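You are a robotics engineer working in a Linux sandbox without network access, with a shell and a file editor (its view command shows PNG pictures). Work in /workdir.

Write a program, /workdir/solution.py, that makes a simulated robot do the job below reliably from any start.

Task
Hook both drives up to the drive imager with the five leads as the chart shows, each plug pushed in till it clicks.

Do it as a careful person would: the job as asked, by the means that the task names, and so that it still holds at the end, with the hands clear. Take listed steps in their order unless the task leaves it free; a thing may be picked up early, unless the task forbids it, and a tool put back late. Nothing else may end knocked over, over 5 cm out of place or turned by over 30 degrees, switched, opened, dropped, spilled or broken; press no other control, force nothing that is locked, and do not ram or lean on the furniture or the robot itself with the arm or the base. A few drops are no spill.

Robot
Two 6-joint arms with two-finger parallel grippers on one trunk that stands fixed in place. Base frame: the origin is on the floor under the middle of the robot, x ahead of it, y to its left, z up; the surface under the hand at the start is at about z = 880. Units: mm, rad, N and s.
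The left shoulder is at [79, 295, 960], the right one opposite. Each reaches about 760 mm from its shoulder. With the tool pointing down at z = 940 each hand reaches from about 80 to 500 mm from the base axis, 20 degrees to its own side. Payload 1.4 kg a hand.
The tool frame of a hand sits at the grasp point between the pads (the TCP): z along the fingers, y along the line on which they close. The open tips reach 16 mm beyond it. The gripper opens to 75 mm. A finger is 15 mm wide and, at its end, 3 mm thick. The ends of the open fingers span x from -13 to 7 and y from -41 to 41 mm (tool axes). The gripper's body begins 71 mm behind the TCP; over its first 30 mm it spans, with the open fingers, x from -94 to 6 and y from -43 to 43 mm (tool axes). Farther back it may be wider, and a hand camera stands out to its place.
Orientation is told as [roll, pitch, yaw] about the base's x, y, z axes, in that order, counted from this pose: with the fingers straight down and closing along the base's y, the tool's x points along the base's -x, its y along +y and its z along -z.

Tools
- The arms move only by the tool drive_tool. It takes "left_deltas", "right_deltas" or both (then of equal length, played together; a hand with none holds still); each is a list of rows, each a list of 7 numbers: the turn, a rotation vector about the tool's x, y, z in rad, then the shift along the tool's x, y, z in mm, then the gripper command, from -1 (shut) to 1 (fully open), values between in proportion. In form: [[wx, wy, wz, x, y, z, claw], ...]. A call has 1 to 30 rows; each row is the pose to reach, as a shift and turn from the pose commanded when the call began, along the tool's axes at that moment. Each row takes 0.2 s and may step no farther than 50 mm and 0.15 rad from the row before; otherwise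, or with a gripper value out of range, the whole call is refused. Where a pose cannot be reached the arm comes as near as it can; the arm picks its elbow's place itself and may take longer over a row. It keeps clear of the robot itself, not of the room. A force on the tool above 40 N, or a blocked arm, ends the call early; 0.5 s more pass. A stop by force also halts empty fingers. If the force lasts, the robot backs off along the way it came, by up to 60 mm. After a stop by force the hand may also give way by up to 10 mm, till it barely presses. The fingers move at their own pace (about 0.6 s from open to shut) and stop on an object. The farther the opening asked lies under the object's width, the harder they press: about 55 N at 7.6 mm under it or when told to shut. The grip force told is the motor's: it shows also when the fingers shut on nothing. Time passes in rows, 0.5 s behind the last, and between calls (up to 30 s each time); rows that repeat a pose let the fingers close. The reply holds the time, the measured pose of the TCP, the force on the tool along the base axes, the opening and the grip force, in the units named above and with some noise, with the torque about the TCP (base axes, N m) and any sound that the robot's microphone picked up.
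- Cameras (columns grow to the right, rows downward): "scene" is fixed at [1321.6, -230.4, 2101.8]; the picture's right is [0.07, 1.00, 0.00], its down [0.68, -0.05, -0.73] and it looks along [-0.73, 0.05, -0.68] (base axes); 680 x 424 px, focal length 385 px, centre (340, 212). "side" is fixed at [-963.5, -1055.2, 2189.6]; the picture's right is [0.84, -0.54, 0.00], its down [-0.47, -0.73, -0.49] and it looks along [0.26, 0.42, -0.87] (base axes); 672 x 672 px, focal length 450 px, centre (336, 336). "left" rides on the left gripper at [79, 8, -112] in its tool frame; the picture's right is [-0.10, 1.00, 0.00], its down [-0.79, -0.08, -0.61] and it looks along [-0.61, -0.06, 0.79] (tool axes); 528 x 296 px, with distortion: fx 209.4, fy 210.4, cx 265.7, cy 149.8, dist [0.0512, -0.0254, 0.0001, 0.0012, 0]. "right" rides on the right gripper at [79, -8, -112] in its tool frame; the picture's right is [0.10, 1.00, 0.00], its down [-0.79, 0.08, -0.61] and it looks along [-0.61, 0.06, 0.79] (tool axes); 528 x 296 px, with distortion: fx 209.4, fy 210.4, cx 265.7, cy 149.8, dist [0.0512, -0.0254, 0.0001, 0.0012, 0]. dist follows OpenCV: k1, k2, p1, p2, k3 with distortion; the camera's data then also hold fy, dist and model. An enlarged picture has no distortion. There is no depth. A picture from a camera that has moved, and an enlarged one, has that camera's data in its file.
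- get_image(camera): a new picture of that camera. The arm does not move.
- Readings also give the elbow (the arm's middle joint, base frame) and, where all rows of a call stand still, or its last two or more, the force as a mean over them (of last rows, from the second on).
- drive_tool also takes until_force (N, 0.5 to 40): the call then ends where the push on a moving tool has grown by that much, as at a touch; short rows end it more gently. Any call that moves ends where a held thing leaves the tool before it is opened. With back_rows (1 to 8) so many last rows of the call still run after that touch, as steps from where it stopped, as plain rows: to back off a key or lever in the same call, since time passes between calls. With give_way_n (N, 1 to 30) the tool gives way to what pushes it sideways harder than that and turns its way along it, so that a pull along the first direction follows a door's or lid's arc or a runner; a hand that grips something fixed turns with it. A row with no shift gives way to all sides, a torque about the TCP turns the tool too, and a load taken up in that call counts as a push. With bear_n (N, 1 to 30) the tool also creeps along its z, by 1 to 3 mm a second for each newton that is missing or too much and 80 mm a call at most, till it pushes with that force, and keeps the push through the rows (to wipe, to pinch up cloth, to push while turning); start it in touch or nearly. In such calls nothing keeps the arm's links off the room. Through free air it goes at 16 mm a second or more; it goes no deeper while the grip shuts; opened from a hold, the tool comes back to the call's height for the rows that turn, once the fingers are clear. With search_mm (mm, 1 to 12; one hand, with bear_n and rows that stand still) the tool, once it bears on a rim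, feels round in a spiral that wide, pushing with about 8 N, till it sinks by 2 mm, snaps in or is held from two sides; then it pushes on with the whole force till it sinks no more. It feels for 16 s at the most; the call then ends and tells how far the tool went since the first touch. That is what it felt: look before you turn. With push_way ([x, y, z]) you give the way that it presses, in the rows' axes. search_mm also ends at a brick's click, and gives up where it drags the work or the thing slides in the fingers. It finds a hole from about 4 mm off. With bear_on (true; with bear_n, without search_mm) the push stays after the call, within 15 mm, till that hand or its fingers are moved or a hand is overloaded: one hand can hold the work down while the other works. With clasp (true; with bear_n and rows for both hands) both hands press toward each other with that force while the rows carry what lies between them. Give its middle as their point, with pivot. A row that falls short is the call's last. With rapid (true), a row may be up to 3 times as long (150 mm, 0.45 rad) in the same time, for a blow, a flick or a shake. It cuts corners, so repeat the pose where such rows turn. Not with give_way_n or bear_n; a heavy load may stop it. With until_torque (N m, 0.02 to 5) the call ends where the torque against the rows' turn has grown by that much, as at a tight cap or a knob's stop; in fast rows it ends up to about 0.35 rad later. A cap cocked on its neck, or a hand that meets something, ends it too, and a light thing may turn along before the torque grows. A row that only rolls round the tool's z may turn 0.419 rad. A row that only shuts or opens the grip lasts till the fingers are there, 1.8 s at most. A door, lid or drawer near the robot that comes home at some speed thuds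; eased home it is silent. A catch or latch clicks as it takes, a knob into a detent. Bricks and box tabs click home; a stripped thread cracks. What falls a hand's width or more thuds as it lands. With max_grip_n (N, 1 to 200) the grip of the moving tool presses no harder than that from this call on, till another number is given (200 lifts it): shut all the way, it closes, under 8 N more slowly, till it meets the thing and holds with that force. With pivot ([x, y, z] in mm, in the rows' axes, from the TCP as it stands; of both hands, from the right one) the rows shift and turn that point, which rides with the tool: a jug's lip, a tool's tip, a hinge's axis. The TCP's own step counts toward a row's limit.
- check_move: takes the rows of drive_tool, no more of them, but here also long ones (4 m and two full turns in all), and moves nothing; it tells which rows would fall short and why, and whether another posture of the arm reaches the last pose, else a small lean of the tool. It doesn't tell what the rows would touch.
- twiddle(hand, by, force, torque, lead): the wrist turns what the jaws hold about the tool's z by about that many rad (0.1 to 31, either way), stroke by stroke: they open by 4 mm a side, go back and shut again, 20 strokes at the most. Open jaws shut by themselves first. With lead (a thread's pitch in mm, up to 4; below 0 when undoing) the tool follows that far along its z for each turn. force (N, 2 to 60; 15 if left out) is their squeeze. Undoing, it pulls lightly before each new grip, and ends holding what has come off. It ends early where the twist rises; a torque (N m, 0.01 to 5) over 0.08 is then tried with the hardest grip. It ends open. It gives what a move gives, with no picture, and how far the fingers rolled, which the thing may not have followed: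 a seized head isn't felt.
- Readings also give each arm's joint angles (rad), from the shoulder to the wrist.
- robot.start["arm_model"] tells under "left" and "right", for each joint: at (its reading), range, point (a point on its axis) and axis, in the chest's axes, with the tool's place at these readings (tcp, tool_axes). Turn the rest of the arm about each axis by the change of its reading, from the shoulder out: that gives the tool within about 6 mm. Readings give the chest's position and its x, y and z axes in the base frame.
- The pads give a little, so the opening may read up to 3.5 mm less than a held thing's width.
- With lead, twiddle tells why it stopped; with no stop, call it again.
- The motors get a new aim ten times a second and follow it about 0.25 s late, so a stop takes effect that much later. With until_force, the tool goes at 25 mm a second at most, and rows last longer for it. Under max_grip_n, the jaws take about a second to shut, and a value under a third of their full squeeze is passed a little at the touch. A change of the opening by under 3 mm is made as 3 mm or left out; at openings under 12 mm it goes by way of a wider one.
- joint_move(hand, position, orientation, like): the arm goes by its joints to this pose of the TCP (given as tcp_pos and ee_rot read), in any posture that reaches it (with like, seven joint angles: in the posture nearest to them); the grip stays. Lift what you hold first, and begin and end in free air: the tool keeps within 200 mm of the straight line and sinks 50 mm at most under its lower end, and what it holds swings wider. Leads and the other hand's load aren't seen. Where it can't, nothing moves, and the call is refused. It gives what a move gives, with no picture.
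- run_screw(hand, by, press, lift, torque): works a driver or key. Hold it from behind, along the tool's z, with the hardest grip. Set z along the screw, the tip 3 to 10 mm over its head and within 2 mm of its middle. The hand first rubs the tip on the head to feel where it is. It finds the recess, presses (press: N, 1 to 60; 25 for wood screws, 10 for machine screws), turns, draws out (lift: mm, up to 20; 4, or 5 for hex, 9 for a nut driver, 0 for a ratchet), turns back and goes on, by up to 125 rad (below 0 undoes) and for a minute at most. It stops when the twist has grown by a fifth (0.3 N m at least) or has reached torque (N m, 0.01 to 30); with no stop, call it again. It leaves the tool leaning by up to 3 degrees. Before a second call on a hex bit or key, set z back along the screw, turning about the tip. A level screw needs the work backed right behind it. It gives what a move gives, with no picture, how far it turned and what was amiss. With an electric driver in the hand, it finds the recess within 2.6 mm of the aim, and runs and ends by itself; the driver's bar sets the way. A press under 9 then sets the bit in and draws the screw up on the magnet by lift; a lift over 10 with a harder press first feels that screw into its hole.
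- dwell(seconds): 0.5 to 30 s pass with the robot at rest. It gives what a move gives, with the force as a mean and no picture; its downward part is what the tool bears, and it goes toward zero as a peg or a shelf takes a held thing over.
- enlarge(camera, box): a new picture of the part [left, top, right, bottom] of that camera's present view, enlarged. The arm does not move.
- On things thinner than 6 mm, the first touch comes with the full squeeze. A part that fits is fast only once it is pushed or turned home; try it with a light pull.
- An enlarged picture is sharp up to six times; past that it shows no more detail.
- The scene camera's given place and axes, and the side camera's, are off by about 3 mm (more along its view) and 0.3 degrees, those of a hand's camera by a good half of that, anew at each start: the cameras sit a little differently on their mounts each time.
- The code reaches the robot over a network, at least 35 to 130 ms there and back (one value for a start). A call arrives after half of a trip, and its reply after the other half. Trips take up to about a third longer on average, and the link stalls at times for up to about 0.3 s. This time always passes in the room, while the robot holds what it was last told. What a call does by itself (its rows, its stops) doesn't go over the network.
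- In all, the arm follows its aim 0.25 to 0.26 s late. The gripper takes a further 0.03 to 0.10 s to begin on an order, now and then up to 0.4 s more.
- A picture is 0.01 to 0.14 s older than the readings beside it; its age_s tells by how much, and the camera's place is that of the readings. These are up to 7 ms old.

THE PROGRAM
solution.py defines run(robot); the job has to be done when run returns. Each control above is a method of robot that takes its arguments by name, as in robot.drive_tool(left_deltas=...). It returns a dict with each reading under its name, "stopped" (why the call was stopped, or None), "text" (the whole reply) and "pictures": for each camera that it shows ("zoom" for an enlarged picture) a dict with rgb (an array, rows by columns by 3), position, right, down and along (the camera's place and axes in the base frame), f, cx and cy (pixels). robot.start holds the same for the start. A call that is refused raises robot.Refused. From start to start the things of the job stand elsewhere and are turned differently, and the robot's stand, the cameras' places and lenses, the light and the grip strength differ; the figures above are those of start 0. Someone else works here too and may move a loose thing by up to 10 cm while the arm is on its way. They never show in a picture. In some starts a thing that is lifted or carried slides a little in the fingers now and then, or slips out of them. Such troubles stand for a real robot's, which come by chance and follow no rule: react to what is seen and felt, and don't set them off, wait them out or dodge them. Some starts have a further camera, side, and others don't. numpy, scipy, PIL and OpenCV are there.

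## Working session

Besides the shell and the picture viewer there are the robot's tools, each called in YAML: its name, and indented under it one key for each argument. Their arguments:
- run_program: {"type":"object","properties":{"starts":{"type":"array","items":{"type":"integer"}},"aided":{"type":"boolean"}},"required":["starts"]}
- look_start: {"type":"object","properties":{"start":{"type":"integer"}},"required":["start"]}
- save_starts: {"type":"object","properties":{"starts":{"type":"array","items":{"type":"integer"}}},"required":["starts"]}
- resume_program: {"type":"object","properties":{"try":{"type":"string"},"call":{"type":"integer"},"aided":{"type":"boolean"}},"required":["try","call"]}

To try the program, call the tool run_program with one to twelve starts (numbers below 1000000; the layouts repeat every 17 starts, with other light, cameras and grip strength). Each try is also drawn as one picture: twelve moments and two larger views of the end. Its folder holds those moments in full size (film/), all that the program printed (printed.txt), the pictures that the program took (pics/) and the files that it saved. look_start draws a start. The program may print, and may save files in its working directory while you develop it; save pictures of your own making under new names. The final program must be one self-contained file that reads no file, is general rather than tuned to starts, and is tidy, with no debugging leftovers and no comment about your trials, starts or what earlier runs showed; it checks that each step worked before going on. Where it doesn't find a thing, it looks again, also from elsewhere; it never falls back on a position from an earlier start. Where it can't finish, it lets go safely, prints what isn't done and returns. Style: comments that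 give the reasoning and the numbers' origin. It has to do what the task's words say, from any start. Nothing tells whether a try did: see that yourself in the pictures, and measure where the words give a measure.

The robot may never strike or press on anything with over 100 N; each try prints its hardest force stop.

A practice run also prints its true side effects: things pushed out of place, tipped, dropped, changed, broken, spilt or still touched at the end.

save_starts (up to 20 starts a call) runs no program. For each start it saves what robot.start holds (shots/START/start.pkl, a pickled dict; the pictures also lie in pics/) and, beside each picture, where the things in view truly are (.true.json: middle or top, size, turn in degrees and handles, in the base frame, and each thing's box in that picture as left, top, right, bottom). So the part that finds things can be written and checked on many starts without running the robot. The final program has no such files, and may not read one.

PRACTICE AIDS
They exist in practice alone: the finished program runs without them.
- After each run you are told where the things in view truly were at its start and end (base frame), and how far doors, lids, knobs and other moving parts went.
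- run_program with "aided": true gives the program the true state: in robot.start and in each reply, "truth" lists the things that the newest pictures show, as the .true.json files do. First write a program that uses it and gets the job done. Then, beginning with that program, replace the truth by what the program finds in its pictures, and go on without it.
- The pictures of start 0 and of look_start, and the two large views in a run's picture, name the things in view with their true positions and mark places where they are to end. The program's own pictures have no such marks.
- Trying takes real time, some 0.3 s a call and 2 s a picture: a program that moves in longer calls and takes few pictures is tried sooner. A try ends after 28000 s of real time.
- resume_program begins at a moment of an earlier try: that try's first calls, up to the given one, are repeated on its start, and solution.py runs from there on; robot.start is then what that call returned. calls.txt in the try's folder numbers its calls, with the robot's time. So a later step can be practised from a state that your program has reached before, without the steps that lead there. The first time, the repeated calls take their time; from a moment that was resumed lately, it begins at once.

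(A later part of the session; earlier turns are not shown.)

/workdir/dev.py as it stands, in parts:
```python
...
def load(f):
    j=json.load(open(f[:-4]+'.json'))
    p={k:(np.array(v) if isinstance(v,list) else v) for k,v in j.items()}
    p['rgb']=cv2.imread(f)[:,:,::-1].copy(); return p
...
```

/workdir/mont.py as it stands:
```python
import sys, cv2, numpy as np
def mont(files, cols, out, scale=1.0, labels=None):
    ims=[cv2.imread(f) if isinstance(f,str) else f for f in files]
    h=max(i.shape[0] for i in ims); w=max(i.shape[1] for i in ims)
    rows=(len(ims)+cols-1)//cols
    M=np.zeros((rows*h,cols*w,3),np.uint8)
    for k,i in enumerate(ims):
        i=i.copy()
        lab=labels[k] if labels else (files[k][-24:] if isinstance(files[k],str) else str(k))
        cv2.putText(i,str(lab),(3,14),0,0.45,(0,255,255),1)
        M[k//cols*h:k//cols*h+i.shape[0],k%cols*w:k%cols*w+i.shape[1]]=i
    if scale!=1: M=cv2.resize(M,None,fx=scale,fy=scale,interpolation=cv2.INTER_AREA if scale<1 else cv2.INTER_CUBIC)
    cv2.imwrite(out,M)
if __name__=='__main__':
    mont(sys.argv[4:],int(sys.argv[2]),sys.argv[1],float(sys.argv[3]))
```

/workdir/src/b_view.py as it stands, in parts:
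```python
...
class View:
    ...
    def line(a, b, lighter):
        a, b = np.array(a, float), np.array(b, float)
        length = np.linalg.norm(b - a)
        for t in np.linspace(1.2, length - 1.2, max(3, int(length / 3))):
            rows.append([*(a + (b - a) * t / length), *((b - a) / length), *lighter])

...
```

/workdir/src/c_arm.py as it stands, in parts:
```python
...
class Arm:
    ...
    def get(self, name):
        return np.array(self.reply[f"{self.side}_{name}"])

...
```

```bash
cd /workdir && cut -c1-220 runs/019_start1/log.txt | head -120
```

```text
labels left 482.0 60.0 0.025000000000000466 0.3704479737411953
  cal left 0.82 [ 0.27 -0.02  1.64] [-5.5  1.3 -3.4]
labels right 494.0 76.0 -0.09999999999999964 0.4134947738130616
  cal right 0.96 [ 1.11 -2.64  1.28] [18.2 -1.3 -2.9]
===== ('imager target data', 'target data')
  cal left 0.76 [-0.27 -0.01  0.89] [-10.8  -2.8   0.4]
  cal right 0.92 [-0.38 -0.14 -0.55] [18.4  2.   6.8]
17 seen blue (-100,76,-1) (-98,132,-1) [54, 48] | green (-100,34,2) (-98,-22,1) [300, 300] | red (-99,-95,-20) (-119,-148,-20) [300, 300] | yellow (76,-398,0) [276] | yellow (-27,305,-37) (-61,261,-37) [138, 96]
   check: left hand would fall short: row 2, 3 (row 2: the arm would meet the robot's body; short by 65.0 mm and 0.0 rad; another posture of the arm reaches the
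CARRY red [-109.41 -122.28] by left at [-248.32  -71.69] longer 150.0 lean 0.0 to 144.0 cost 10 491
   cord offset [-2.96 -0.48]
23    down left [-249.5  -74.3   23.9] [-80.5  -0.3   0.4] cmd-read [-1.3  1.5 -9.9] dq [ -1  24   6 -22  -6  -4] F [-1.2  1.6  4.3] M [-0.04  0.06 -0.02] w 21.6 0.1  
24    shut left [-254.   -74.7   24. ] [-80.5  -0.2  -1. ] cmd-read [  3.2   1.9 -10.1] dq [ -1  23   9 -33  19  -5] F [-0.7  0.2  4.9] M [-0.02  0.07 -0.01] w 0.0 40.5  
  CARRY FAILED
  cal left 0.76 [-0.07 -0.05 -0.02] [-1.  -0.8 -0.7]
  cal right 0.92 [ 0.07 -0.04 -0.11] [ 2.   0.2 -0.3]
33 seen blue (-101,76,0) (-99,132,0) [66, 60] | green (-98,-21,1) (-99,32,1) [300, 300] | red (-109,-90,-20) (-119,-146,-23) [300, 300] | yellow (-62,260,-37) (-29,305,-37) [300, 144]
CARRY red [-114.45 -118.35] by left at [-246.92 -106.77] longer 186.0 lean 0.0 to 144.0 cost 36 517
   cord offset [-8.71 -6.72]
38    down left [-253.8 -114.8   21.9] [-52.2  -0.5   0.2] cmd-read [-1.6  1.3 -7.8] dq [  0  18   4 -14  -5  -3] F [ 1.  -0.4  3.7] M [-0.04  0.02  0.01] w 22.4 0.0  
39    shut left [-255.7 -117.4   21.7] [-52.2  -0.6  -0.9] cmd-read [ 0.3  3.9 -7.7] dq [ 1 18  5 -9 13 -2] F [0.4 0.2 3.5] M [-0.02  0.03  0.  ] w 2.0 60.2  
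42    laid left [-242.3  143.    24.2] [-90.   -0.5   0.3] cmd-read [-0.8  1.  -1.2] dq [ 1 10 -3  3  3  0] F [0.4 0.3 0.8] M [-0.02 -0.01 -0.03] w 2.0 59.8  
  cal left 0.79 [-0.04 -0.06 -0.05] [-0.7  0.1 -0.4]
  cal right 0.92 [ 0.03 -0.   -0.07] [ 1.1  0.4 -0.1]
51 seen blue (-86,64,-6) [84] | blue (-98,131,-2) [60] | green (-98,-21,1) (-99,31,0) [300, 300] | red (-75,149,-16) [90] | red (-130,82,-19) [36] | yellow (-28,305,-37) (-62,260,-37) [138, 102]
  cal right 0.93 [ 0.15 -0.07  0.06] [-5.9 -3.7 -7.1]
54 seen blue (-86,64,-6) [84] | blue (-98,131,-2) [60] | green (-98,-21,1) (-99,31,0) [300, 300] | red (-75,149,-16) [90] | red (-130,82,-19) [36] | yellow (75,-398,-1) (76,-341,0) [300, 300] | yellow (-28,305,-37) (-62,
  cal right 0.94 [-0.09  0.07  0.1 ] [ 0.3  0.1 -0.2]
  cal right 0.93 [ 0.06 -0.1  -0.28] [-0.5  0.8  1.5]
60 seen blue (-88,65,-7) (-98,131,-1) [300, 300] | green (-100,33,1) (-98,-22,1) [300, 300] | red (-132,84,-20) (-75,149,-17) [300, 300] | yellow (75,-398,-1) (76,-341,0) [300, 300] | yellow (-28,305,-37) (-62,260,-37) [
   check: left hand would fall short: row 2, 3 (row 2: the arm would meet the robot's body; short by 63.0 mm and 0.0 rad; another posture of the arm reaches the
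CARRY red [-104.    116.87] by left at [-233.62  187.73] longer 150.0 lean 0.0 to 136.0 cost 10 426
   cord offset [ 8.84 -1.68]
66    down left [-224.8  184.5   17.5] [-100.7    0.1    0.3] cmd-read [-2.1  0.5 -3.5] dq [  0  14   7 -17  -2  -1] F [-1.8 -0.7  7.2] M [-0.08 -0.03 -0.08] w 22.4 0.1  
67    shut left [-224.5  184.4   17.5] [-100.7    0.1    0.5] cmd-read [-2.4  0.6 -3.5] dq [  0  15   5 -12  -4  -1] F [-0.8 -0.5  7.6] M [-0.11  0.05  0.01] w 1.6 59.5  
70    laid left [-220.9  133.7   23.3] [-90.1  -0.5   0.3] cmd-read [-2.2  2.3 -0.3] dq [0 1 4 4 5 2] F [0.  0.6 0.4] M [-0.02  0.05 -0.02] w 1.6 60.2  
  cal left 0.8 [ 0.01 -0.03 -0.06] [-0.2 -0.1 -0.1]
  cal right 0.93 [-0.1  -0.1   0.04] [0.3 0.1 0.1]
79 seen blue (-81,59,-10) [90] | blue (-98,132,-1) [66] | green (-99,31,1) (-98,-21,0) [300, 300] | red (-74,90,0) [96] | red (-72,174,2) [84] | yellow (-62,260,-37) (-28,305,-37) [300, 144]
  cal right 0.94 [-0.13  0.18  0.03] [-0.  -0.5 -1.1]
82 seen blue (-81,59,-10) [90] | blue (-98,132,-1) [66] | green (-99,31,1) (-98,-21,0) [300, 300] | red (-74,90,0) [96] | red (-72,174,2) [84] | yellow (76,-399,-1) (77,-343,-1) [300, 300] | yellow (-62,260,-37) (-28,305
  cal right 0.92 [-0.15  0.15 -0.01] [ 0.1  0.2 -0.1]
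  cal right 0.96 [ 0.02 -0.19 -0.14] [-0.5  0.1  1.3]
88 seen blue (-83,61,-9) (-98,132,-1) [300, 300] | green (-98,-22,0) (-100,33,1) [300, 300] | red (-75,92,0) (-72,174,2) [300, 300] | yellow (76,-399,-1) (77,-343,-1) [300, 300] | yellow (-62,260,-37) (-28,305,-37) [300,
CARRY red [-73.94 133.43] by left at [-211.77  115.07] longer 174.0 lean 0.0 to 136.0 cost 24 413
   cord offset [-4.36 -2.45]
93    down left [-214.6  109.4   17.4] [-60.4  -0.2   0.3] cmd-read [-0.8  0.4 -3.4] dq [-1 14  0 -8 -3 -4] F [-0.6  0.5  5.8] M [-0.04  0.06 -0.01] w 21.6 0.1  
94    shut left [-214.2  109.2   17.4] [-60.4  -0.1  -0.1] cmd-read [-1.2  0.6 -3.4] dq [  3  10   6 -15   2  -1] F [0.8 0.3 4.6] M [-0.05  0.    0.  ] w 2.0 59.8  
97    laid left [-242.   134.3   23.4] [-89.9  -0.6   0.3] cmd-read [-1.   1.7 -0.4] dq [ 1  5 -2  7  6  0] F [0.1 0.5 1. ] M [-0.03  0.06 -0.01] w 2.0 59.9  
  cal left 0.77 [-0.   -0.05 -0.05] [-0.2  0.  -0.3]
  cal right 0.87 [-0.11 -0.07  0.02] [0.3 0.1 0.4]
106 seen blue (-82,59,-9) [90] | blue (-98,132,-5) [66] | green (-97,-22,0) (-99,31,1) [300, 300] | red (-77,167,-4) [84] | red (-116,83,-11) [54] | yellow (-62,260,-36) (-28,305,-37) [300, 144]
  cal right 0.94 [-0.12  0.19  0.07] [ 0.1 -0.4 -1. ]
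109 seen blue (-82,59,-9) [90] | blue (-98,132,-5) [66] | green (-97,-22,0) (-99,31,1) [300, 300] | red (-77,167,-4) [84] | red (-116,83,-11) [54] | yellow (76,-399,-1) (77,-343,-1) [300, 300] | yellow (-62,260,-36) (-28
  cal right 0.93 [-0.16  0.07  0.08] [0.2 0.2 0. ]
  cal right 0.95 [ 0.09 -0.19 -0.22] [-0.2 -0.2  0.9]
115 seen blue (-83,61,-9) (-98,132,-5) [300, 300] | green (-100,33,1) (-98,-22,1) [300, 300] | red (-118,85,-11) (-77,167,-4) [300, 300] | yellow (76,-399,-1) (77,-343,-1) [300, 300] | yellow (-62,260,-36) (-28,305,-37) 
   check: left hand would fall short: row 2 (row 2: the arm would meet the robot's body; short by 60.0 mm and 0.0 rad; another posture of the arm reaches the la
CARRY red [-97.87 126.67] by left at [-235.65  170.89] longer 150.0 lean 0.0 to 136.0 cost 10 398
   cord offset [ 5.48 -0.52]
121    down left [-229.9  168.4   17.4] [-95.4   0.    0.2] cmd-read [-0.7  0.1 -3.4] dq [ -1  17   2 -15  -2  -1] F [-1.4 -0.5  6.7] M [-0.08 -0.03 -0.02] w 21.6 0.1  
122    shut left [-229.   168.    17.5] [-95.4   0.    0.4] cmd-read [-1.6  0.5 -3.5] dq [ -1  16   3 -13  -3  -1] F [-1.1  0.2  7.3] M [-0.08  0.06  0.01] w 1.8 60.1  
125    laid left [-221.4  135.3   23.6] [-89.8  -0.5   0.3] cmd-read [-1.6  0.7 -0.6] dq [ 5  5 -1  5  5  2] F [ 0.2  0.3 -0.3] M [0.01 0.04 0.01] w 1.8 60.3  
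  cal left 0.77 [ 0.    0.04 -0.1 ] [ 0.1 -0.1 -0.2]
  cal right 0.93 [-0.06 -0.14  0.  ] [-0.2  0.1 -0.4]
134 seen blue (-82,59,-10) [90] | blue (-98,132,-4) [66] | green (-98,-22,1) (-99,31,1) [300, 300] | red (-70,102,4) [102] | red (-77,195,11) [84] | yellow (-62,260,-37) (-28,305,-37) [300, 144]
  cal right 0.93 [-0.15  0.23  0.09] [ 0.3  0.1 -0.8]
137 seen blue (-82,59,-10) [90] | blue (-98,132,-4) [66] | green (-98,-22,1) (-99,31,1) [300, 300] | red (-70,102,4) [102] | red (-77,195,11) [84] | yellow (76,-399,-1) (77,-343,-1) [300, 300] | yellow (-62,260,-37) (-28
  cal right 0.93 [-0.17  0.06 -0.03] [-0.   0.3  0. ]
  cal right 0.94 [ 0.09 -0.18 -0.18] [-0.2 -0.1  1. ]
143 seen blue (-83,61,-8) (-98,132,-4) [300, 300] | green (-98,-22,1) (-100,33,1) [300, 300] | red (-71,104,4) (-77,195,11) [300, 300] | yellow (76,-399,-1) (77,-343,-1) [300, 300] | yellow (-62,260,-37) (-28,305,-37) [3
CARRY red [-74.6  149.88] by left at [-214.4   124.97] longer 162.0 lean 0.0 to 136.0 cost 19 404
   cord offset [-4.5  -2.18]
148    down left [-217.1  121.1   17.7] [-64.   -0.    0.2] cmd-read [-1.7 -0.1 -3.7] dq [  2  12   6 -15  -3  -1] F [-0.8  0.6  4.7] M [-0.08  0.03 -0.01] w 21.6 0.0  
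149    shut left [-217.9  120.5   17.5] [-63.9  -0.1   0.1] cmd-read [-0.9  0.5 -3.5] dq [  0  11   5 -15  -1  -4] F [-0.8  0.5  4.6] M [-0.05 -0.02 -0.01] w 2.0 59.8  
152    laid left [-232.8  134.9   23.9] [-89.7  -0.3   0.4] cmd-read [-2.3  1.1 -0.9] dq [ 3  4  3  3  0 -2] F [0.3 1.5 0.9] M [-0.07  0.03  0.  ] w 2.0 59.1  
  cal left 0.78 [-0.02 -0.04  0.03] [ 0.   0.1 -0.2]
  cal right 0.9 [-0.12 -0.12  0.05] [ 0.2  0.1 -0. ]
161 seen blue (-84,59,-8) [90] | blue (-99,123,-6) [66] | green (-98,-21,1) (-99,31,1) [300, 300] | red (-127,101,-33) [48] | yellow (-62,260,-37) (-28,305,-37) [300, 144]
  cal right 0.95 [-0.14  0.13  0.1 ] [ 0.1 -0.1 -0.7]
164 seen blue (-84,59,-8) [90] | blue (-99,123,-6) [66] | green (-98,-21,1) (-99,31,1) [300, 300] | red (-127,101,-33) [48] | yellow (76,-399,-1) (77,-343,0) [300, 300] | yellow (-62,260,-37) (-28,305,-37) [300, 144]
  cal right 0.93 [-0.13  0.03  0.04] [-0.1  0.1  0.1]
  cal right 0.97 [ 0.1  -0.19 -0.18] [-0.2 -0.2  0.9]
170 seen blue (-85,60,-8) (-99,123,-6) [300, 300] | green (-99,33,1) (-98,-22,0) [300, 300] | red (-127,101,-33) (-233,115,-138) [300, 300] | yellow (76,-399,-1) (77,-343,0) [300, 300] | yellow (-62,260,-37) (-28,305,-37
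   check: left hand would fall short: row 2 (row 2: the arm would meet the robot's body; short by 53.0 mm and 0.0 rad; another posture of the arm reaches the la
   check: left hand would fall short: row 2, 3 (row 2: the arm would meet the robot's body; short by 60.0 mm and 0.0 rad; another posture of the arm reaches the
CARRY red [-180.48  108.27] by left at [-226.09  191.48] longer 186.0 lean 0.0 to 128.0 cost 46 504
   cord offset [-2.93  0.65]
177    down left [-228.4  192.2   17.5] [-102.3   -0.     0.1] cmd-read [-1.2  0.2 -3.5] dq [  1  16   6 -20   0  -3] F [-2.7  0.2  8.5] M [-0.07 -0.09 -0.08] w 21.8 0.0  
178    shut left [-227.2  191.4   17.3] [-102.3   -0.1    0.6] cmd-read [-2.4  0.9 -3.3] dq [ 0 17  3 -8 -1 -4] F [ 0.3 -0.1  4.4] M [-0.08  0.03  0.02] w 1.2 60.3  
181    laid left [-240.1  124.9   25.7] [-89.9  -0.7   0.6] cmd-read [-3.   3.1 -2.7] dq [ 0 12  5 -1  3 -1] F [-0.1  0.  -0.2] M [ 0.    0.   -0.01] w 1.2 59.8  
  cal left 0.78 [-0.03 -0.03  0.02] [-0.1 -0.2  0. ]
  cal right 0.93 [-0.11 -0.1   0.02] [0.1 0.1 0.1]
190 seen blue (-83,58,-5) [90] | blue (-99,123,-6) [66] | green (-98,-21,0) (-99,31,0) [300, 300] | red (-80,158,-9) [84] | red (-121,71,-6) [48] | yellow (-28,305,-37) (-62,260,-37) [300, 300]
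  cal right 0.95 [-0.16  0.18  0.04] [ 0.4 -0.1 -0.6]
193 seen blue (-83,58,-5) [90] | blue (-99,123,-6) [66] | green (-98,-21,0) (-99,31,0) [300, 300] | red (-80,158,-9) [84] | red (-121,71,-6) [48] | yellow (76,-399,-1) (77,-343,-1) [300, 300] | yellow (-28,305,-37) (-62,
  cal right 0.93 [-0.16  0.01  0.11] [-0.4  0.3 -0.1]
  cal right 0.95 [ 0.12 -0.16 -0.25] [-0.1 -0.3  0.2]
199 seen blue (-85,59,-5) (-99,123,-6) [300, 300] | green (-98,-22,1) (-100,32,1) [300, 300] | red (-123,73,-5) (-80,158,-9) [300, 300] | yellow (76,-399,-1) (77,-343,-1) [300, 300] | yellow (-28,305,-37) (-62,260,-37) [
   check: left hand would fall short: row 2 (row 2: the arm would meet the robot's body; short by 58.0 mm and 0.0 rad; another posture of the arm reaches the la
CARRY red [-102.23  116.02] by left at [-237.99  163.84] longer 150.0 lean 0.0 to 128.0 cost 10 448
   cord offset [ 6.5  -0.25]
205    down left [-232.4  162.5   17.4] [-92.4  -0.2   0.3] cmd-read [-1.1  1.1 -3.4] dq [ -2  17   2 -12  -1   1] F [-1.2  0.4  6.9] M [-0.16 -0.09 -0.04] w 21.6 0.2  
206    shut left [-230.   162.1   17.3] [-92.5  -0.3   0.4] cmd-read [-3.5  1.5 -3.3] dq [  2  12   9 -13   1   7] F [-1.3 -1.4  5.8] M [-0.01  0.01  0.03] w 1.6 59.4  
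209    laid left [-224.   126.1   24.5] [-90.1  -0.6   0.2] cmd-read [ 1.   1.9 -1.5] dq [-5 13 -7  3  6 -3] F [0.7 0.2 0. ] M [ 0.    0.03 -0.03] w 1.6 60.6  
  cal left 0.8 [-0.03 -0.02  0.04] [-0.1 -0.2  0.2]
  cal right 0.88 [-0.06 -0.05 -0.18] [0.2 0.1 0.2]
218 seen blue (-77,54,-4) [108] | blue (-95,124,-3) [66] | green (-98,-22,1) (-99,31,1) [300, 300] | red (-69,86,6) [102] | red (-79,162,-4) [84] | yellow (-62,260,-37) (-28,305,-38) [300, 144]
  cal right 0.93 [-0.14  0.23  0.03] [ 0.  -0.  -0.8]
221 seen blue (-77,54,-4) [108] | blue (-95,124,-3) [66] | green (-98,-22,1) (-99,31,1) [300, 300] | red (-69,86,6) [102] | red (-79,162,-4) [84] | yellow (76,-399,-1) (77,-342,-1) [300, 300] | yellow (-62,260,-37) (-28,
  cal right 0.94 [-0.16 -0.02  0.13] [-0.   0.3  0.1]
  cal right 0.95 [ 0.12 -0.2  -0.14] [-0.3 -0.1  0.9]
227 seen blue (-78,55,-5) (-95,124,-2) [300, 300] | green (-99,33,1) (-98,-22,0) [300, 300] | red (-70,88,6) (-79,162,-4) [300, 300] | yellow (76,-399,-1) (77,-342,-1) [300, 300] | yellow (-62,260,-37) (-28,305,-38) [300
CARRY red [-74.97 125.14] by left at [-214.56  110.19] longer 162.0 lean 0.0 to 128.0 cost 16 408
   cord offset [-4.98 -2.34]
232    down left [-218.7  107.6   20.5] [-64.7  -0.3   0.2] cmd-read [-2.6 -0.4 -6.5] dq [  7  23   6 -24   0   6] F [0.3 1.6 6.3] M [-0.04  0.13 -0.04] w 22.0 0.0  
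233    shut left [-224.3  106.    20.4] [-64.6  -0.1  -1.5] cmd-read [ 3.   1.3 -6.4] dq [  5  20   8 -40  24   1] F [-0.6 -0.4  7. ] M [-0.01  0.04 -0.03] w 1.8 59.6  
236    laid left [-233.5  128.1   23. ] [-90.   -0.4   0.2] cmd-read [-1.5 -0.1 -0. ] dq [ 7  3 -2  6  3  6] F [ 0.4  0.1 -0.5] M [0.01 0.   0.  ] w 1.8 59.9  
  cal left 0.77 [ 0.03  0.06 -0.04] [-0.1 -0.1 -0.1]
  cal right 0.91 [-0.07 -0.01 -0.04] [ 0.1 -0.1  0. ]
```

View /workdir/runs/019_start1/film.png

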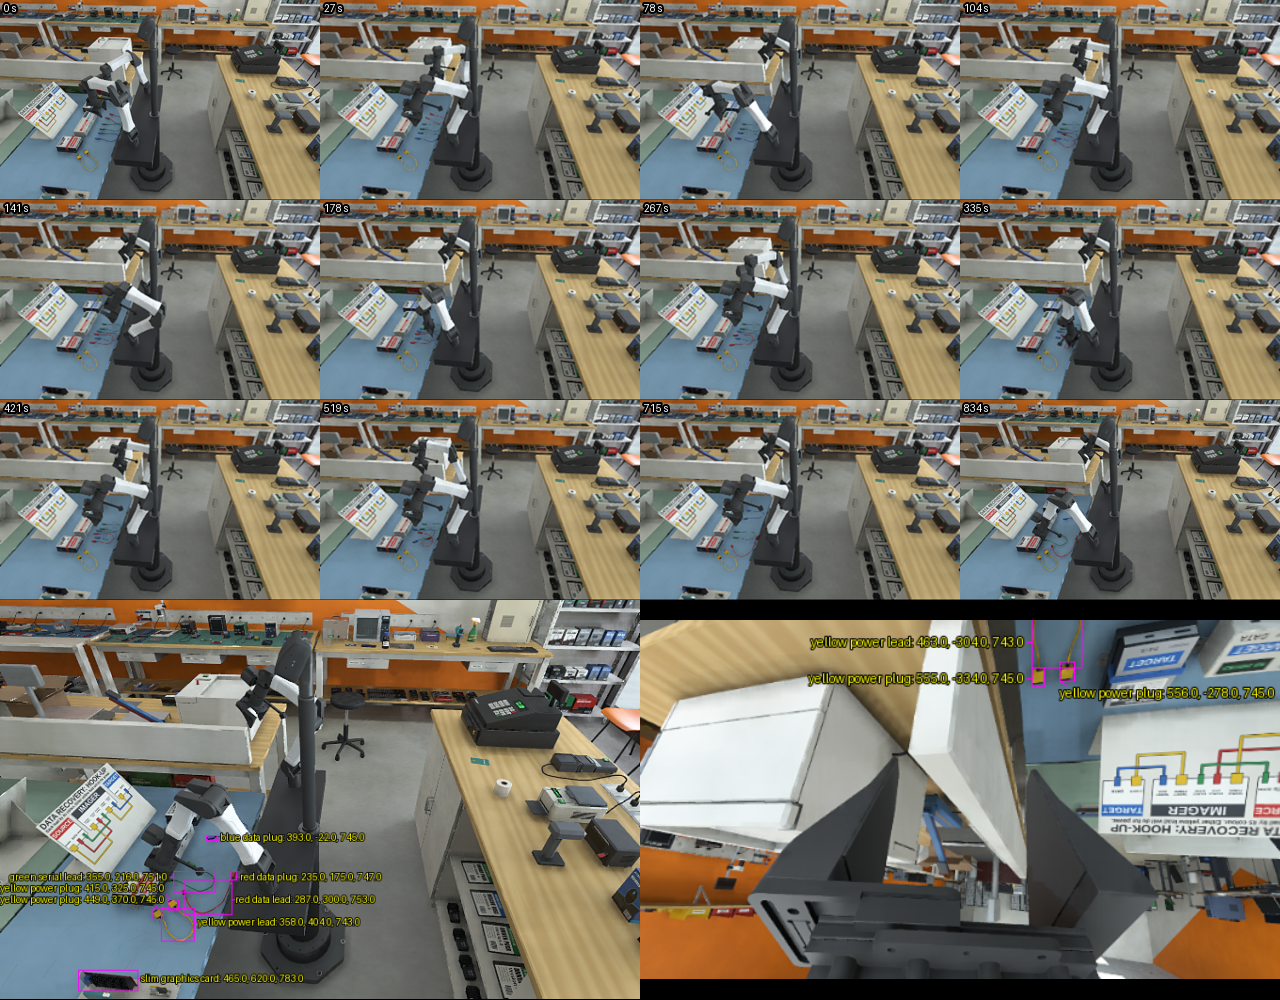

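```bash
cd /workdir && python3 mont.py v/m.png 2 1 runs/019_start1/plan017.png runs/019_start1/plan060.png runs/019_start1/plan308.png runs/019_start1/plan389.png; cut -c1-220 runs/019_start1/log.txt | sed -n '160,300p'
```

```text
326 seen blue (-88,158,34) (-43,46,-7) [300, 150] | green (-98,-21,2) (-98,30,8) [300, 300] | red (-76,123,9) [90] | red (-120,161,-79) [78] | yellow (-28,305,-37) (-62,260,-37) [144, 108]
CARRY red [-76.19 123.2 ] by left at [-138.74  111.2 ] longer 258.0 lean 0.0 to 160.0 cost 119 587
   cord offset [ 0.02 -2.  ]
331    down left [-136.7  108.    21.2] [ 0.8 -0.4 -0.2] cmd-read [-2.1  0.8 -7.2] dq [  1  20   5 -17   1  -1] F [-0.5  0.3  5.3] M [0.05 0.01 0.03] w 21.8 0.5  
332    shut left [-137.9  110.6   21. ] [ 0.7 -0.   0.2] cmd-read [-0.9 -1.8 -7. ] dq [  4  19   5 -24  -3   4] F [0.3 1.3 5.7] M [ 0.03  0.02 -0.01] w 1.8 60.3  
336    laid left [-241.6  158.1   24.6] [-89.9  -0.3   0.1] cmd-read [-1.5  1.9 -1.6] dq [-1  5  6 -6  3 -2] F [-0.2  0.8  0.6] M [ 0.   -0.03 -0.02] w 1.8 59.5  
  cal left 0.79 [-0.05  0.02  0.03] [-0.1 -0.   0.1]
  cal right 0.84 [-0.07 -0.05 -0.03] [-0.  -0.1  0.2]
345 seen blue (-87,150,28) (-43,45,-7) [300, 150] | green (-98,-21,2) (-99,30,8) [300, 300] | yellow (-27,305,-37) (-61,260,-38) [300, 300]
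CARRY blue [-65.49  98.2 ] by right at [-202.59   49.89] longer 150.0 lean 0.0 to -160.0 cost 16 16
   cord offset [2.79 1.1 ]
349    down right [-200.3   54.1   19.7] [111.4  -0.3  -0.4] cmd-read [ 0.6 -2.4 -5.7] dq [-3 10  6 -7 -2 -6] F [0.7 0.4 2.2] M [ 0.03  0.09 -0.01] w 22.0 0.2  
350    shut right [-201.3   52.7   19.5] [111.3  -0.1   0.4] cmd-read [ 1.6 -1.  -5.5] dq [ -2   4  15 -22   6  -5] F [-1.3 -1.3  0.8] M [ 0.01 -0.01 -0.04] w 1.6 59.7  
353    laid right [-221.8 -160.    24.4] [90.1 -0.3 -0.1] cmd-read [-1.2  0.  -1.4] dq [ 4  7 -2  1  2  6] F [1.8 1.  0.3] M [0.   0.04 0.  ] w 1.6 60.4  
===== ('source serial', 'imager source serial')
  cal right 0.93 [ 0.05  0.06 -0.09] [0.1 0.3 0. ]
  cal left 0.81 [-0.02  0.14 -0.14] [ 0.1 -0.   0.1]
362 seen blue (-76,-194,-3) (-85,-86,18) [300, 300] | green (-98,-21,4) (-99,30,12) [300, 294] | yellow (-62,260,-38) (-28,305,-37) [300, 144]
CARRY green [-98.94   4.19] by left at [-248.74  -12.86] longer 150.0 lean 0.0 to 88.0 cost 0 0
   cord offset [-2.   -0.11]
366    down left [-251.4  -14.    19.8] [-86.4  -0.2   0.5] cmd-read [-1.9  0.4 -5.7] dq [  2  18   2 -13  -6  -4] F [-1.1  0.3  3.5] M [-0.02 -0.01  0.02] w 21.8 0.0  
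367    shut left [-252.5  -14.3   19.8] [-86.8  -0.2  -0.1] cmd-read [-0.8  0.7 -5.8] dq [  2  16   6 -20   3   3] F [-1.   1.2  3.6] M [-0.04 -0.01  0.01] w 1.8 60.1  
370    laid left [-221.6   86.    24.1] [-90.   -0.8   0.3] cmd-read [-1.4  2.  -1.1] dq [ 2  8 -2  7  6  2] F [0.2 0.3 0.8] M [0. 0. 0.] w 1.8 59.8  
  cal right 0.9 [-0.09 -0.04 -0.  ] [ 0.  -0.1 -0.1]
  cal left 0.81 [-0.02  0.03 -0.03] [-0.1 -0.   0. ]
380 seen blue (-76,-194,-3) (-85,-85,19) [300, 300] | green (-63,66,2) [114] | green (-80,125,0) [78] | yellow (-62,260,-37) (-28,305,-37) [300, 144]
  cal left 0.81 [ 0.34 -0.35 -0.51] [ 1.1 -0.8 -2.9]
383 seen blue (-76,-194,-3) (-85,-85,19) [300, 300] | green (-63,66,2) [114] | green (-80,125,0) [78] | yellow (-62,260,-37) (-28,305,-37) [300, 144]
  cal left 0.77 [ 0.06 -0.58 -0.62] [ 0.8 -0.8 -0.5]
  cal left 0.7 [-0.14  0.43  0.84] [2.2 2.3 1.7]
389 seen blue (-76,-194,-3) (-87,-87,19) [300, 300] | green (-81,127,0) (-64,67,0) [300, 300] | yellow (-64,260,-37) (-29,304,-36) [300, 300] | yellow (77,-347,-1) [294]
PLUG green [-81.5 127.2   5.6] ypr [-0.6  0.1 -4.2] to 177.0 tilt 0.5
   hover [-76.1 127.4   7.5] ypr [ 0.1 -0.7  1.2] 0.84375
392    down left [-82.2 129.3  21.7] [ -0.1 -29.1   0.2] cmd-read [-1.1  1.1 -2.3] dq [-5  7  1 -2 -6  0] F [ 0.1 -0.1  0.9] M [-0.03  0.04  0.02] w 21.6 0.0  
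393    shut left [-82.2 129.6  21.4] [ -0.1 -28.9   0.1] cmd-read [-1.1  0.8 -2. ] dq [-2  5  3 -4 -2  1] F [-0.9 -1.1  1.2] M [-0.01  0.   -0.01] w 11.0 60.2  
    in hand [ 1.4  2.  14.7] ypr [ 179.6  -28.  -178.2] 0.73
  cal left 0.66 [ 0.2  -0.04  0.04] [-1.  -1.9 -1.1]
    tip [-15.5   1.2   1.1] ypr [ 0.4 -0.4  0.3]
    in hand [ 2.2  2.1 13.7] ypr [ 179.5  -28.1 -178.6] 0.82
  cal left 0.69 [ 0.26 -0.26  0.05] [-0.2 -1.8 -0.5]
    tip [0.4 0.5 3.2] ypr [ 0.1 -0.3 -0.6]
   aim [-0.31 -0.43]
    in hand [ 2.5  2.  13.5] ypr [ 179.8  -28.5 -178.7] 0.86
  cal left 0.64 [ 0.01  0.23 -0.09] [0.3 0.4 0. ]
    tip [-16.4   2.1  -1.2] ypr [-0.1  1.1  0.2]
    in hand [ 2.6  2.2 13.1] ypr [ 179.   -27.9 -179.3] 0.87
  cal left 0.65 [ 0.2  -0.23  0.06] [-0.6 -0.8 -0.2]
    tip [-0.2  0.7  0.5] ypr [ 0.6 -0.7 -0.9]
   push 14 None None
    in hand [ 2.9  2.3 12.9] ypr [ 179.3  -28.8 -179.8] 0.87
  cal left 0.72 [ 0.07 -0.09  0.04] [-0.2 -0.6 -0.1]
    tip [1.6 0.6 0.1] ypr [-0.2  0.6 -0.3]
   push 18 None None
    in hand [ 3.3  2.2 12.4] ypr [ 179.1  -29.  -179.7] 0.84
  cal left 0.69 [-0.04 -0.07 -0.  ] [ 0.3 -0.2 -0.2]
    tip [1.9 0.6 0.2] ypr [ 0.1 -0.2  0.3]
   push 22 None None
    in hand [ 3.4  2.3 12.3] ypr [ 179.2  -29.2 -179.4] 0.78
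  cal left 0.73 [-0.05 -0.05  0.04] [ 0.2 -0.2  0. ]
    tip [2.8 0.9 0. ] ypr [-0.1 -0.2  0.7]
STOP stopped in row 8 (left hand): the arm was blocked; the commanded pose is now the measured one
   push 26 None stopped in row 8 (left hand): the arm was blocked; the commanded pose is now the measured one
    in hand [ 3.5  2.3 12.2] ypr [ 178.8  -29.4 -179.7] 0.79
  cal left 0.63 [-0.14  0.11  0.03] [0.2 0.1 0.5]
    tip [2.3 0.8 0.4] ypr [ 0.3  0.6 -0. ]
   aim [-0.78 -0.7 ]
    in hand [ 3.2  2.2 12.6] ypr [ 179.4  -29.5 -179.6] 0.83
  cal left 0.67 [-0.03  0.11 -0.17] [1.  0.3 0.6]
    tip [2.8 0.5 0. ] ypr [ 0. -3.  0.]
    in hand [ 3.1  2.3 12.9] ypr [ 178.7  -29.  -179.4] 0.79
  cal left 0.69 [ 0.14 -0.16  0.  ] [-0.  -0.4 -0.1]
    tip [ 3.3  1.  -0.1] ypr [ 0.9 -1.7  0.2]
   push 14 None None
    in hand [ 3.3  2.2 12.6] ypr [ 179.1  -29.2 -179.3] 0.8
  cal left 0.69 [ 0.07 -0.15  0.12] [-0.5 -0.6 -0.1]
    tip [ 3.4  0.9 -0.2] ypr [-0.2 -1.1  0.7]
   push 18 None None
    in hand [ 3.5  2.3 12.3] ypr [ 178.8  -29.4 -179.5] 0.79
  cal left 0.68 [-0.   -0.2   0.06] [-0.3 -0.5 -0.1]
    tip [ 2.9  1.1 -0. ] ypr [ 0.4 -0.9 -0. ]
STOP stopped in row 9 (left hand): the arm was blocked; the commanded pose is now the measured one
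   push 22 None stopped in row 9 (left hand): the arm was blocked; the commanded pose is now the measured one
    in hand [ 3.6  2.2 12.2] ypr [ 179.3  -29.3 -179.7] 0.78
  cal left 0.68 [-0.22  0.06  0.01] [-0.   0.6  0.7]
    tip [2.6 0.8 0.3] ypr [-0.3 -0.6  0.1]
   aim [-1.24 -0.86]
    in hand [ 3.3  2.2 12.9] ypr [ 179.2  -30.1 -179.6] 0.78
  cal left 0.64 [-0.02  0.16 -0.17] [ 1.1 -0.   0.6]
    tip [ 2.8  0.7 -0.4] ypr [ 0.5 -2.  -0.6]
    in hand [ 3.3  2.2 12.5] ypr [ 178.8  -29.2 -179.5] 0.77
  cal left 0.71 [ 0.11 -0.17  0.08] [-0.2 -0.5 -0.6]
    tip [ 3.   1.1 -0. ] ypr [ 0.5 -1.8  0.3]
   push 14 None None
    in hand [ 3.5  2.3 12.3] ypr [ 178.9  -29.2 -179.7] 0.8
  cal left 0.72 [ 0.01 -0.11  0.05] [-0.3 -0.4 -0.1]
    tip [2.8 1.1 0. ] ypr [ 0.2 -1.2 -0.1]
   push 18 None None
    in hand [ 3.6  2.3 12.3] ypr [ 178.7  -29.4 -179.9] 0.8
  cal left 0.72 [-0.05  0.01 -0.05] [ 0.2 -0.1 -0.1]
    tip [ 2.9  1.3 -0.1] ypr [ 0.4 -0.9 -0.2]
   push 22 None None
    in hand [ 3.8  2.3 12.1] ypr [ 179.   -30.3 -179.9] 0.8
  cal left 0.72 [-0.02 -0.    0.03] [ 0.1 -0.2 -0.2]
    tip [ 2.7  1.1 -0.4] ypr [-0.1  0.2  0.4]
STOP stopped in row 8 (left hand): the arm was blocked; the commanded pose is now the measured one
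   push 26 None stopped in row 8 (left hand): the arm was blocked; the commanded pose is now the measured one
    in hand [ 3.5  2.3 12.3] ypr [ 178.9  -29.2 -179.8] 0.77
  cal left 0.7 [-0.18  0.07 -0.01] [0.  0.2 0.4]
    tip [2.6 1.1 0.1] ypr [ 0.2 -0.4  0.1]
   aim [-1.91 -0.94]
    in hand [ 3.6  2.2 12.1] ypr [ 179.6  -29.6 -179.7] 0.76
  cal left 0.66 [-0.02  0.21 -0.16] [1.  0.5 0.2]
    tip [1.9 0.5 0.3] ypr [ 0.4 -2.9  0.4]
    in hand [ 3.5  2.2 12.2] ypr [ 179.6  -29.4 -179.6] 0.77
  cal left 0.69 [ 0.13 -0.15  0.05] [-0.3 -0.4 -0.4]
    tip [2.5 0.8 0.1] ypr [ 0.2 -1.   0.8]
   push 14 None None
    in hand [ 3.6  2.2 12.2] ypr [ 179.8  -29.4 -179.4] 0.78
  cal left 0.71 [ 0.03 -0.11  0.09] [-0.3 -0.4 -0.3]
    tip [ 2.5  0.8 -0. ] ypr [ 0.2 -0.8  0.8]
   push 18 None None
    in hand [ 3.7  2.2 12. ] ypr [ 179.4  -29.4 -179.2] 0.78
  cal left 0.69 [ 0.01 -0.02  0.04] [ 0.1 -0.2 -0.3]
    tip [2.4 0.9 0.2] ypr [ 0.6 -0.8  0.7]
STOP stopped in row 9 (left hand): the arm was blocked; the commanded pose is now the measured one
   push 22 None stopped in row 9 (left hand): the arm was blocked; the commanded pose is now the measured one
    in hand [ 3.6  2.3 12.3] ypr [ 178.8  -29.5 -179.2] 0.8
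  cal left 0.67 [-0.21  0.05  0.02] [0.2 0.8 0.7]
    tip [2.7 1.1 0.1] ypr [ 0.6 -0.5  0.5]
   aim [-2.6  -1.03]
    in hand [ 3.6  2.2 12.2] ypr [ 179.6  -29.7 -179.5] 0.77
  cal left 0.64 [-0.03  0.25 -0.17] [1.  0.5 0.4]
    tip [2.2 0.5 0.3] ypr [ 0.4 -2.9  0.1]
    in hand [ 3.7  2.3 12.1] ypr [ 179.1  -29.4 -179.4] 0.76
  cal left 0.69 [ 0.12 -0.12  0.04] [-0.2 -0.5 -0.5]
    tip [2.5 1.  0.2] ypr [ 0.9 -1.3  0.5]
   push 14 None None
    in hand [ 3.7  2.3 12.1] ypr [ 179.   -29.6 -179.7] 0.78
  cal left 0.69 [ 0.04 -0.12  0.03] [-0.2 -0.2 -0.2]
    tip [2.6 1.1 0.1] ypr [ 0.5 -0.9 -0. ]
   push 18 None None
```

View /workdir/v/m.png

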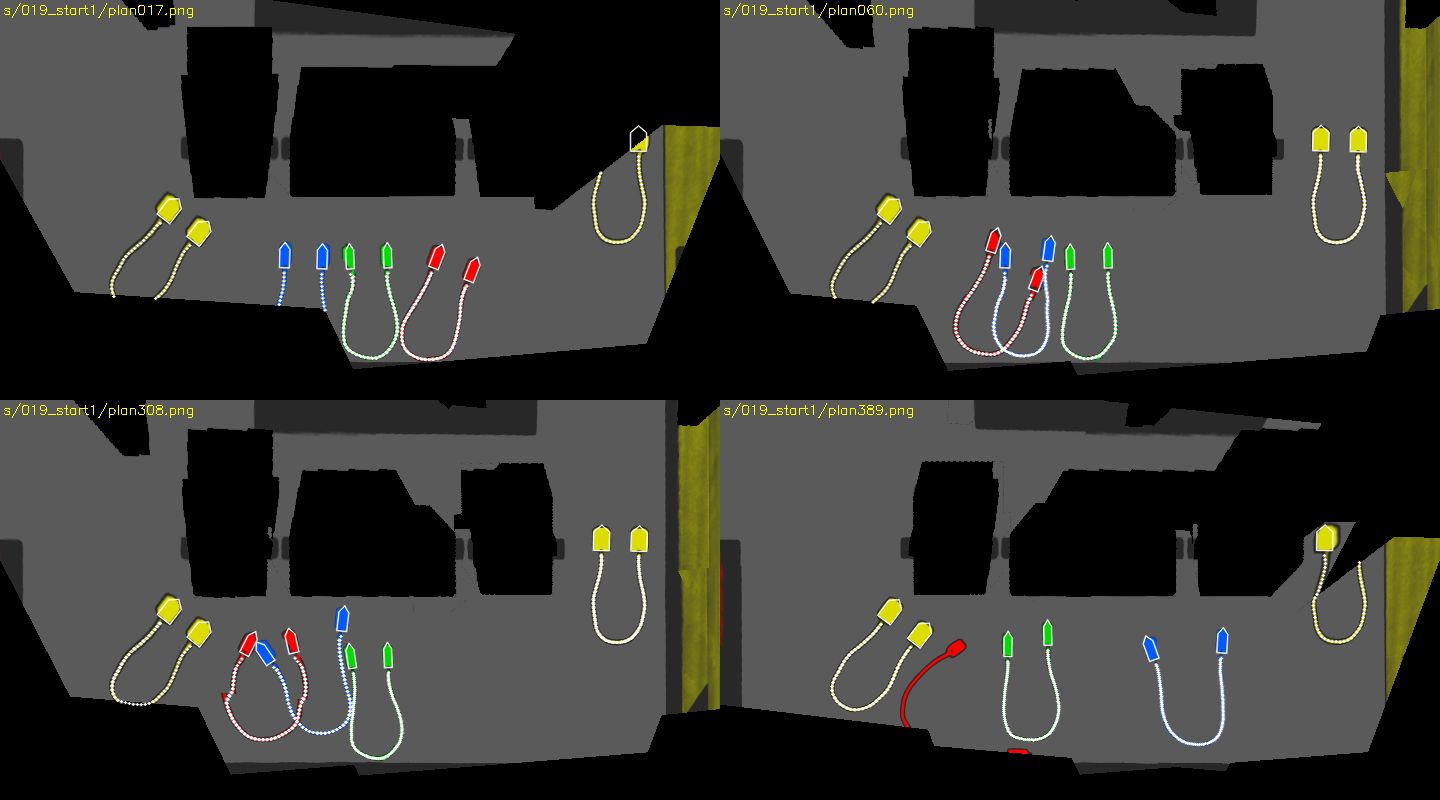

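```bash
cd /workdir && ls shots | head -30; ls shots/0 shots/0/pics; python3 -c "
import json
d=json.load(open('shots/0/pics/000_scene.true.json'))
print(json.dumps(d)[:3000])"
```

```text
0
1
10
11
12
13
14
15
16
2
3
4
5
6
7
8
9
shots/0:
pics
start.pkl

shots/0/pics:
000_left.json
000_left.png
000_left.true.json
000_right.json
000_right.png
000_right.true.json
000_scene.json
000_scene.png
000_scene.true.json
000_side.json
000_side.png
000_side.true.json
{"time_s": 0.0, "things": [{"name": "red data lead", "centre": [343.0, -98.0, 743.0], "corners": [[418.0, -78.0, 745.0], [384.0, -33.0, 745.0], [288.0, -106.0, 742.0], [330.0, -149.0, 742.0]], "top_z": 745.0, "box": [341, 277, 369, 301]}, {"name": "red data plug", "centre": [401.0, -21.0, 745.0], "size": [15.0, 11.0, 44.0], "yaw": -54.0, "tilt": 90, "foot_top_z": [740.0, 751.0], "box": [369, 293, 378, 301]}, {"name": "red data plug", "centre": [434.0, -66.0, 745.0], "size": [15.0, 11.0, 44.0], "yaw": -54.0, "tilt": 90, "foot_top_z": [740.0, 751.0], "box": [359, 301, 368, 309]}, {"name": "yellow power lead", "centre": [353.0, 335.0, 743.0], "corners": [[426.0, 309.0, 745.0], [425.0, 365.0, 745.0], [300.0, 358.0, 742.0], [304.0, 312.0, 742.0]], "top_z": 745.0, "box": [443, 271, 466, 296]}, {"name": "yellow power plug", "centre": [445.0, 365.0, 745.0], "size": [24.0, 11.0, 44.0], "yaw": -89.0, "tilt": 90, "foot_top_z": [740.0, 751.0], "box": [463, 295, 471, 305]}, {"name": "yellow power plug", "centre": [446.0, 309.0, 745.0], "size": [24.0, 11.0, 44.0], "yaw": -89.0, "tilt": 90, "foot_top_z": [740.0, 751.0], "box": [450, 296, 458, 302]}, {"name": "green serial lead", "centre": [287.0, 84.0, 743.0], "corners": [[363.0, 99.0, 745.0], [252.0, 125.0, 742.0], [235.0, 71.0, 742.0], [353.0, 43.0, 745.0]], "top_z": 745.0, "box": [384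, 264, 403, 287]}, {"name": "green serial plug", "centre": [383.0, 95.0, 745.0], "size": [12.0, 11.0, 44.0], "yaw": -100.0, "tilt": 90, "foot_top_z": [740.0, 751.0]}, {"name": "green serial plug", "centre": [373.0, 40.0, 745.0], "size": [12.0, 11.0, 44.0], "yaw": -100.0, "tilt": 90, "foot_top_z": [740.0, 751.0]}, {"name": "yellow power lead", "centre": [618.0, -260.0, 743.0], "corners": [[695.0, -250.0, 745.0], [668.0, -201.0, 745.0], [561.0, -264.0, 742.0], [586.0, -303.0, 742.0]], "top_z": 745.0, "box": [305, 336, 334, 370]}, {"name": "yellow power plug", "centre": [686.0, -191.0, 745.0], "size": [24.0, 11.0, 44.0], "yaw": -61.0, "tilt": 90, "foot_top_z": [740.0, 751.0], "box": [333, 361, 343, 373]}, {"name": "yellow power plug", "centre": [713.0, -240.0, 745.0], "size": [24.0, 11.0, 44.0], "yaw": -61.0, "tilt": 90, "foot_top_z": [740.0, 751.0], "box": [320, 370, 330, 382]}, {"name": "blue data lead", "centre": [309.0, 179.0, 743.0], "corners": [[382.0, 153.0, 745.0], [381.0, 209.0, 745.0], [263.0, 204.0, 742.0], [260.0, 150.0, 742.0]], "top_z": 745.0, "box": [405, 266, 427, 290]}, {"name": "blue data plug", "centre": [401.0, 209.0, 745.0], "size": [15.0, 11.0, 44.0], "yaw": -89.0, "tilt": 90, "foot_top_z": [740.0, 751.0], "box": [425, 289, 430, 298]}, {"name": "blue data plug", "centre": [402.0, 153.0, 745.0], "size": [15.0, 11.0, 44.0], "yaw": -89.0, "tilt": 90, "foot_top_z": [740.0, 751.0], "box": [412, 290, 417, 299]}, {"name": "laser printer cord", "centre": [584.0, -566.0, 937.0], "corners": [[633.0, -516.0, 1002.0], [630.0, -503.0, 1000.0], [538.0, -625.0, 922.0], [540.0, -639.0, 920.0]], "top_z": 1002.0, "box": [207, 3
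```

```bash
cd /workdir && cat > v/lay.py <<'E'
import json,glob,numpy as np,cv2
ims=[]
for s in range(17):
    things={}
    for f in glob.glob(f'shots/{s}/pics/*.true.json'):
        for t in json.load(open(f))['things']:
            things[(t['name'],tuple(t['centre']))]=t
    T=list(things.values())
    im=[t for t in T if 'imager' in t['name']]
    if s==0: print([t for t in T if 'imager' in t['name']][:3], sorted({t['name'] for t in T}))
    c=np.array(im[0]['centre'][:2])-[45,0]
    img=np.full((300,480,3),60,np.uint8)
    px=lambda p:(int(240-(p[1]-c[1])/2.2),int(150-(p[0]-c[0])/2.2))
    for y in (0,):
        cv2.rectangle(img,px(c+[0,120]),px(c+[90,-120]),(200,200,200),1)
    for y in (215,-215): cv2.rectangle(img,px(c+[0,y+51]),px(c+[147,y-51]),(200,200,200),1)
    cv2.rectangle(img,px(c+[-250,520]),px(c+[300,-435]),(120,120,120),1)
    for t in T:
        n=t['name']; col={'red':(0,0,255),'yel':(0,220,220),'gre':(0,220,0),'blu':(255,120,0)}.get(n[:3])
        if col and n.endswith('plug'):
            a=np.radians(t['yaw']+90); d=np.array([np.cos(a),np.sin(a)])*22; p=np.array(t['centre'][:2])
            cv2.line(img,px(p-d),px(p+d),col,5)
        if col and n.endswith('lead'):
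            cv2.polylines(img,[np.array([px(p) for p in t['corners']])],True,col,1)
    cv2.putText(img,f'{s} o={c}',(5,15),0,0.5,(255,255,255))
    ims.append(img)
ims.append(ims[0]*0)
cv2.imwrite('v/m.png',np.vstack([np.hstack(ims[i:i+3]) for i in range(0,18,3)]))
E
python3 v/lay.py | cut -c1-1500
```

```text
[] ['blue data lead', 'blue data plug', 'green serial lead', 'green serial plug', 'laser printer cord', 'red data lead', 'red data plug', 'yellow power lead', 'yellow power plug']Traceback (most recent call last):
  File "/workdir/v/lay.py", line 11, in <module>
    c=np.array(im[0]['centre'][:2])-[45,0]
               ~~^^^
IndexError: list index out of range
```

View /workdir/v/m.png

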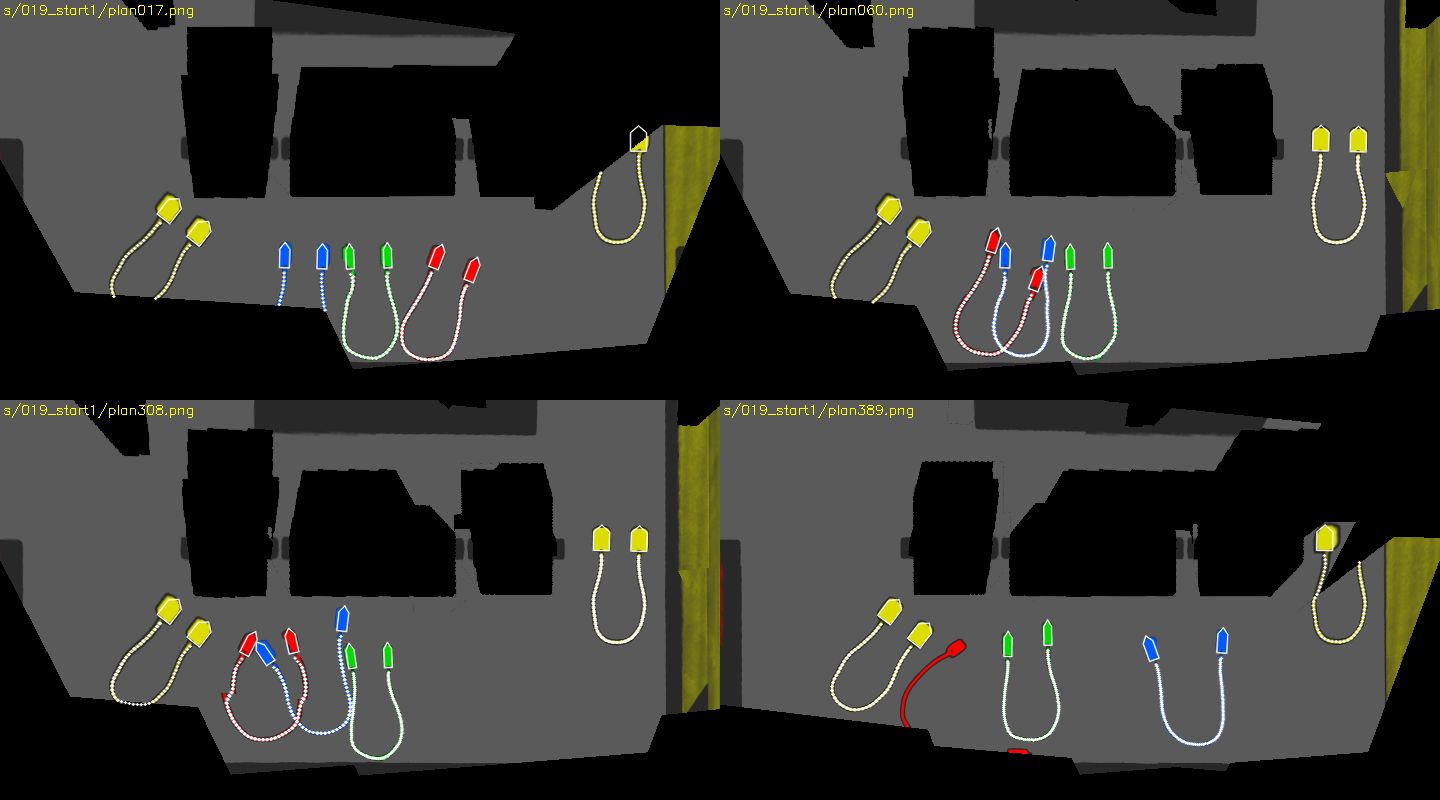

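```bash
cd /workdir && cat > v/lay.py <<'E'
import json,glob,numpy as np,cv2
ims=[]
for s in range(17):
    things={}
    for f in glob.glob(f'shots/{s}/pics/*.true.json'):
        for t in json.load(open(f))['things']:
            things[(t['name'],tuple(t['centre']))]=t
    T=list(things.values())
    c=np.array([500,0])
    img=np.full((260,480,3),60,np.uint8); img[0]=img[:,0]=0
    px=lambda p:(int(240-(p[1]-c[1])/2.2),int(125-(p[0]-c[0])/2.2))
    for y in range(-400,401,100): cv2.line(img,px((200,y)),px((780,y)),(80,80,80))
    for x in (230,280,480,530): cv2.line(img,px((x,-520)),px((x,520)),(80,80,80))
    for t in T:
        n=t['name']; col={'red':(0,0,255),'yel':(0,220,220),'gre':(0,220,0),'blu':(255,120,0)}.get(n[:3])
        if col and n.endswith('plug'):
            a=np.radians(t['yaw']+90); d=np.array([np.cos(a),np.sin(a)])*22; p=np.array(t['centre'][:2])
            cv2.line(img,px(p-d),px(p+d),col,5)
        if col and n.endswith('lead'):
            cv2.polylines(img,[np.array([px(p) for p in t['corners']])],True,col,1)
    cv2.putText(img,f'{s}',(5,15),0,0.5,(255,255,255))
    ims.append(img)
ims.append(ims[0]*0)
cv2.imwrite('v/m.png',np.vstack([np.hstack(ims[i:i+3]) for i in range(0,18,3)]))
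E
python3 v/lay.py
```

```text
(no output)
```

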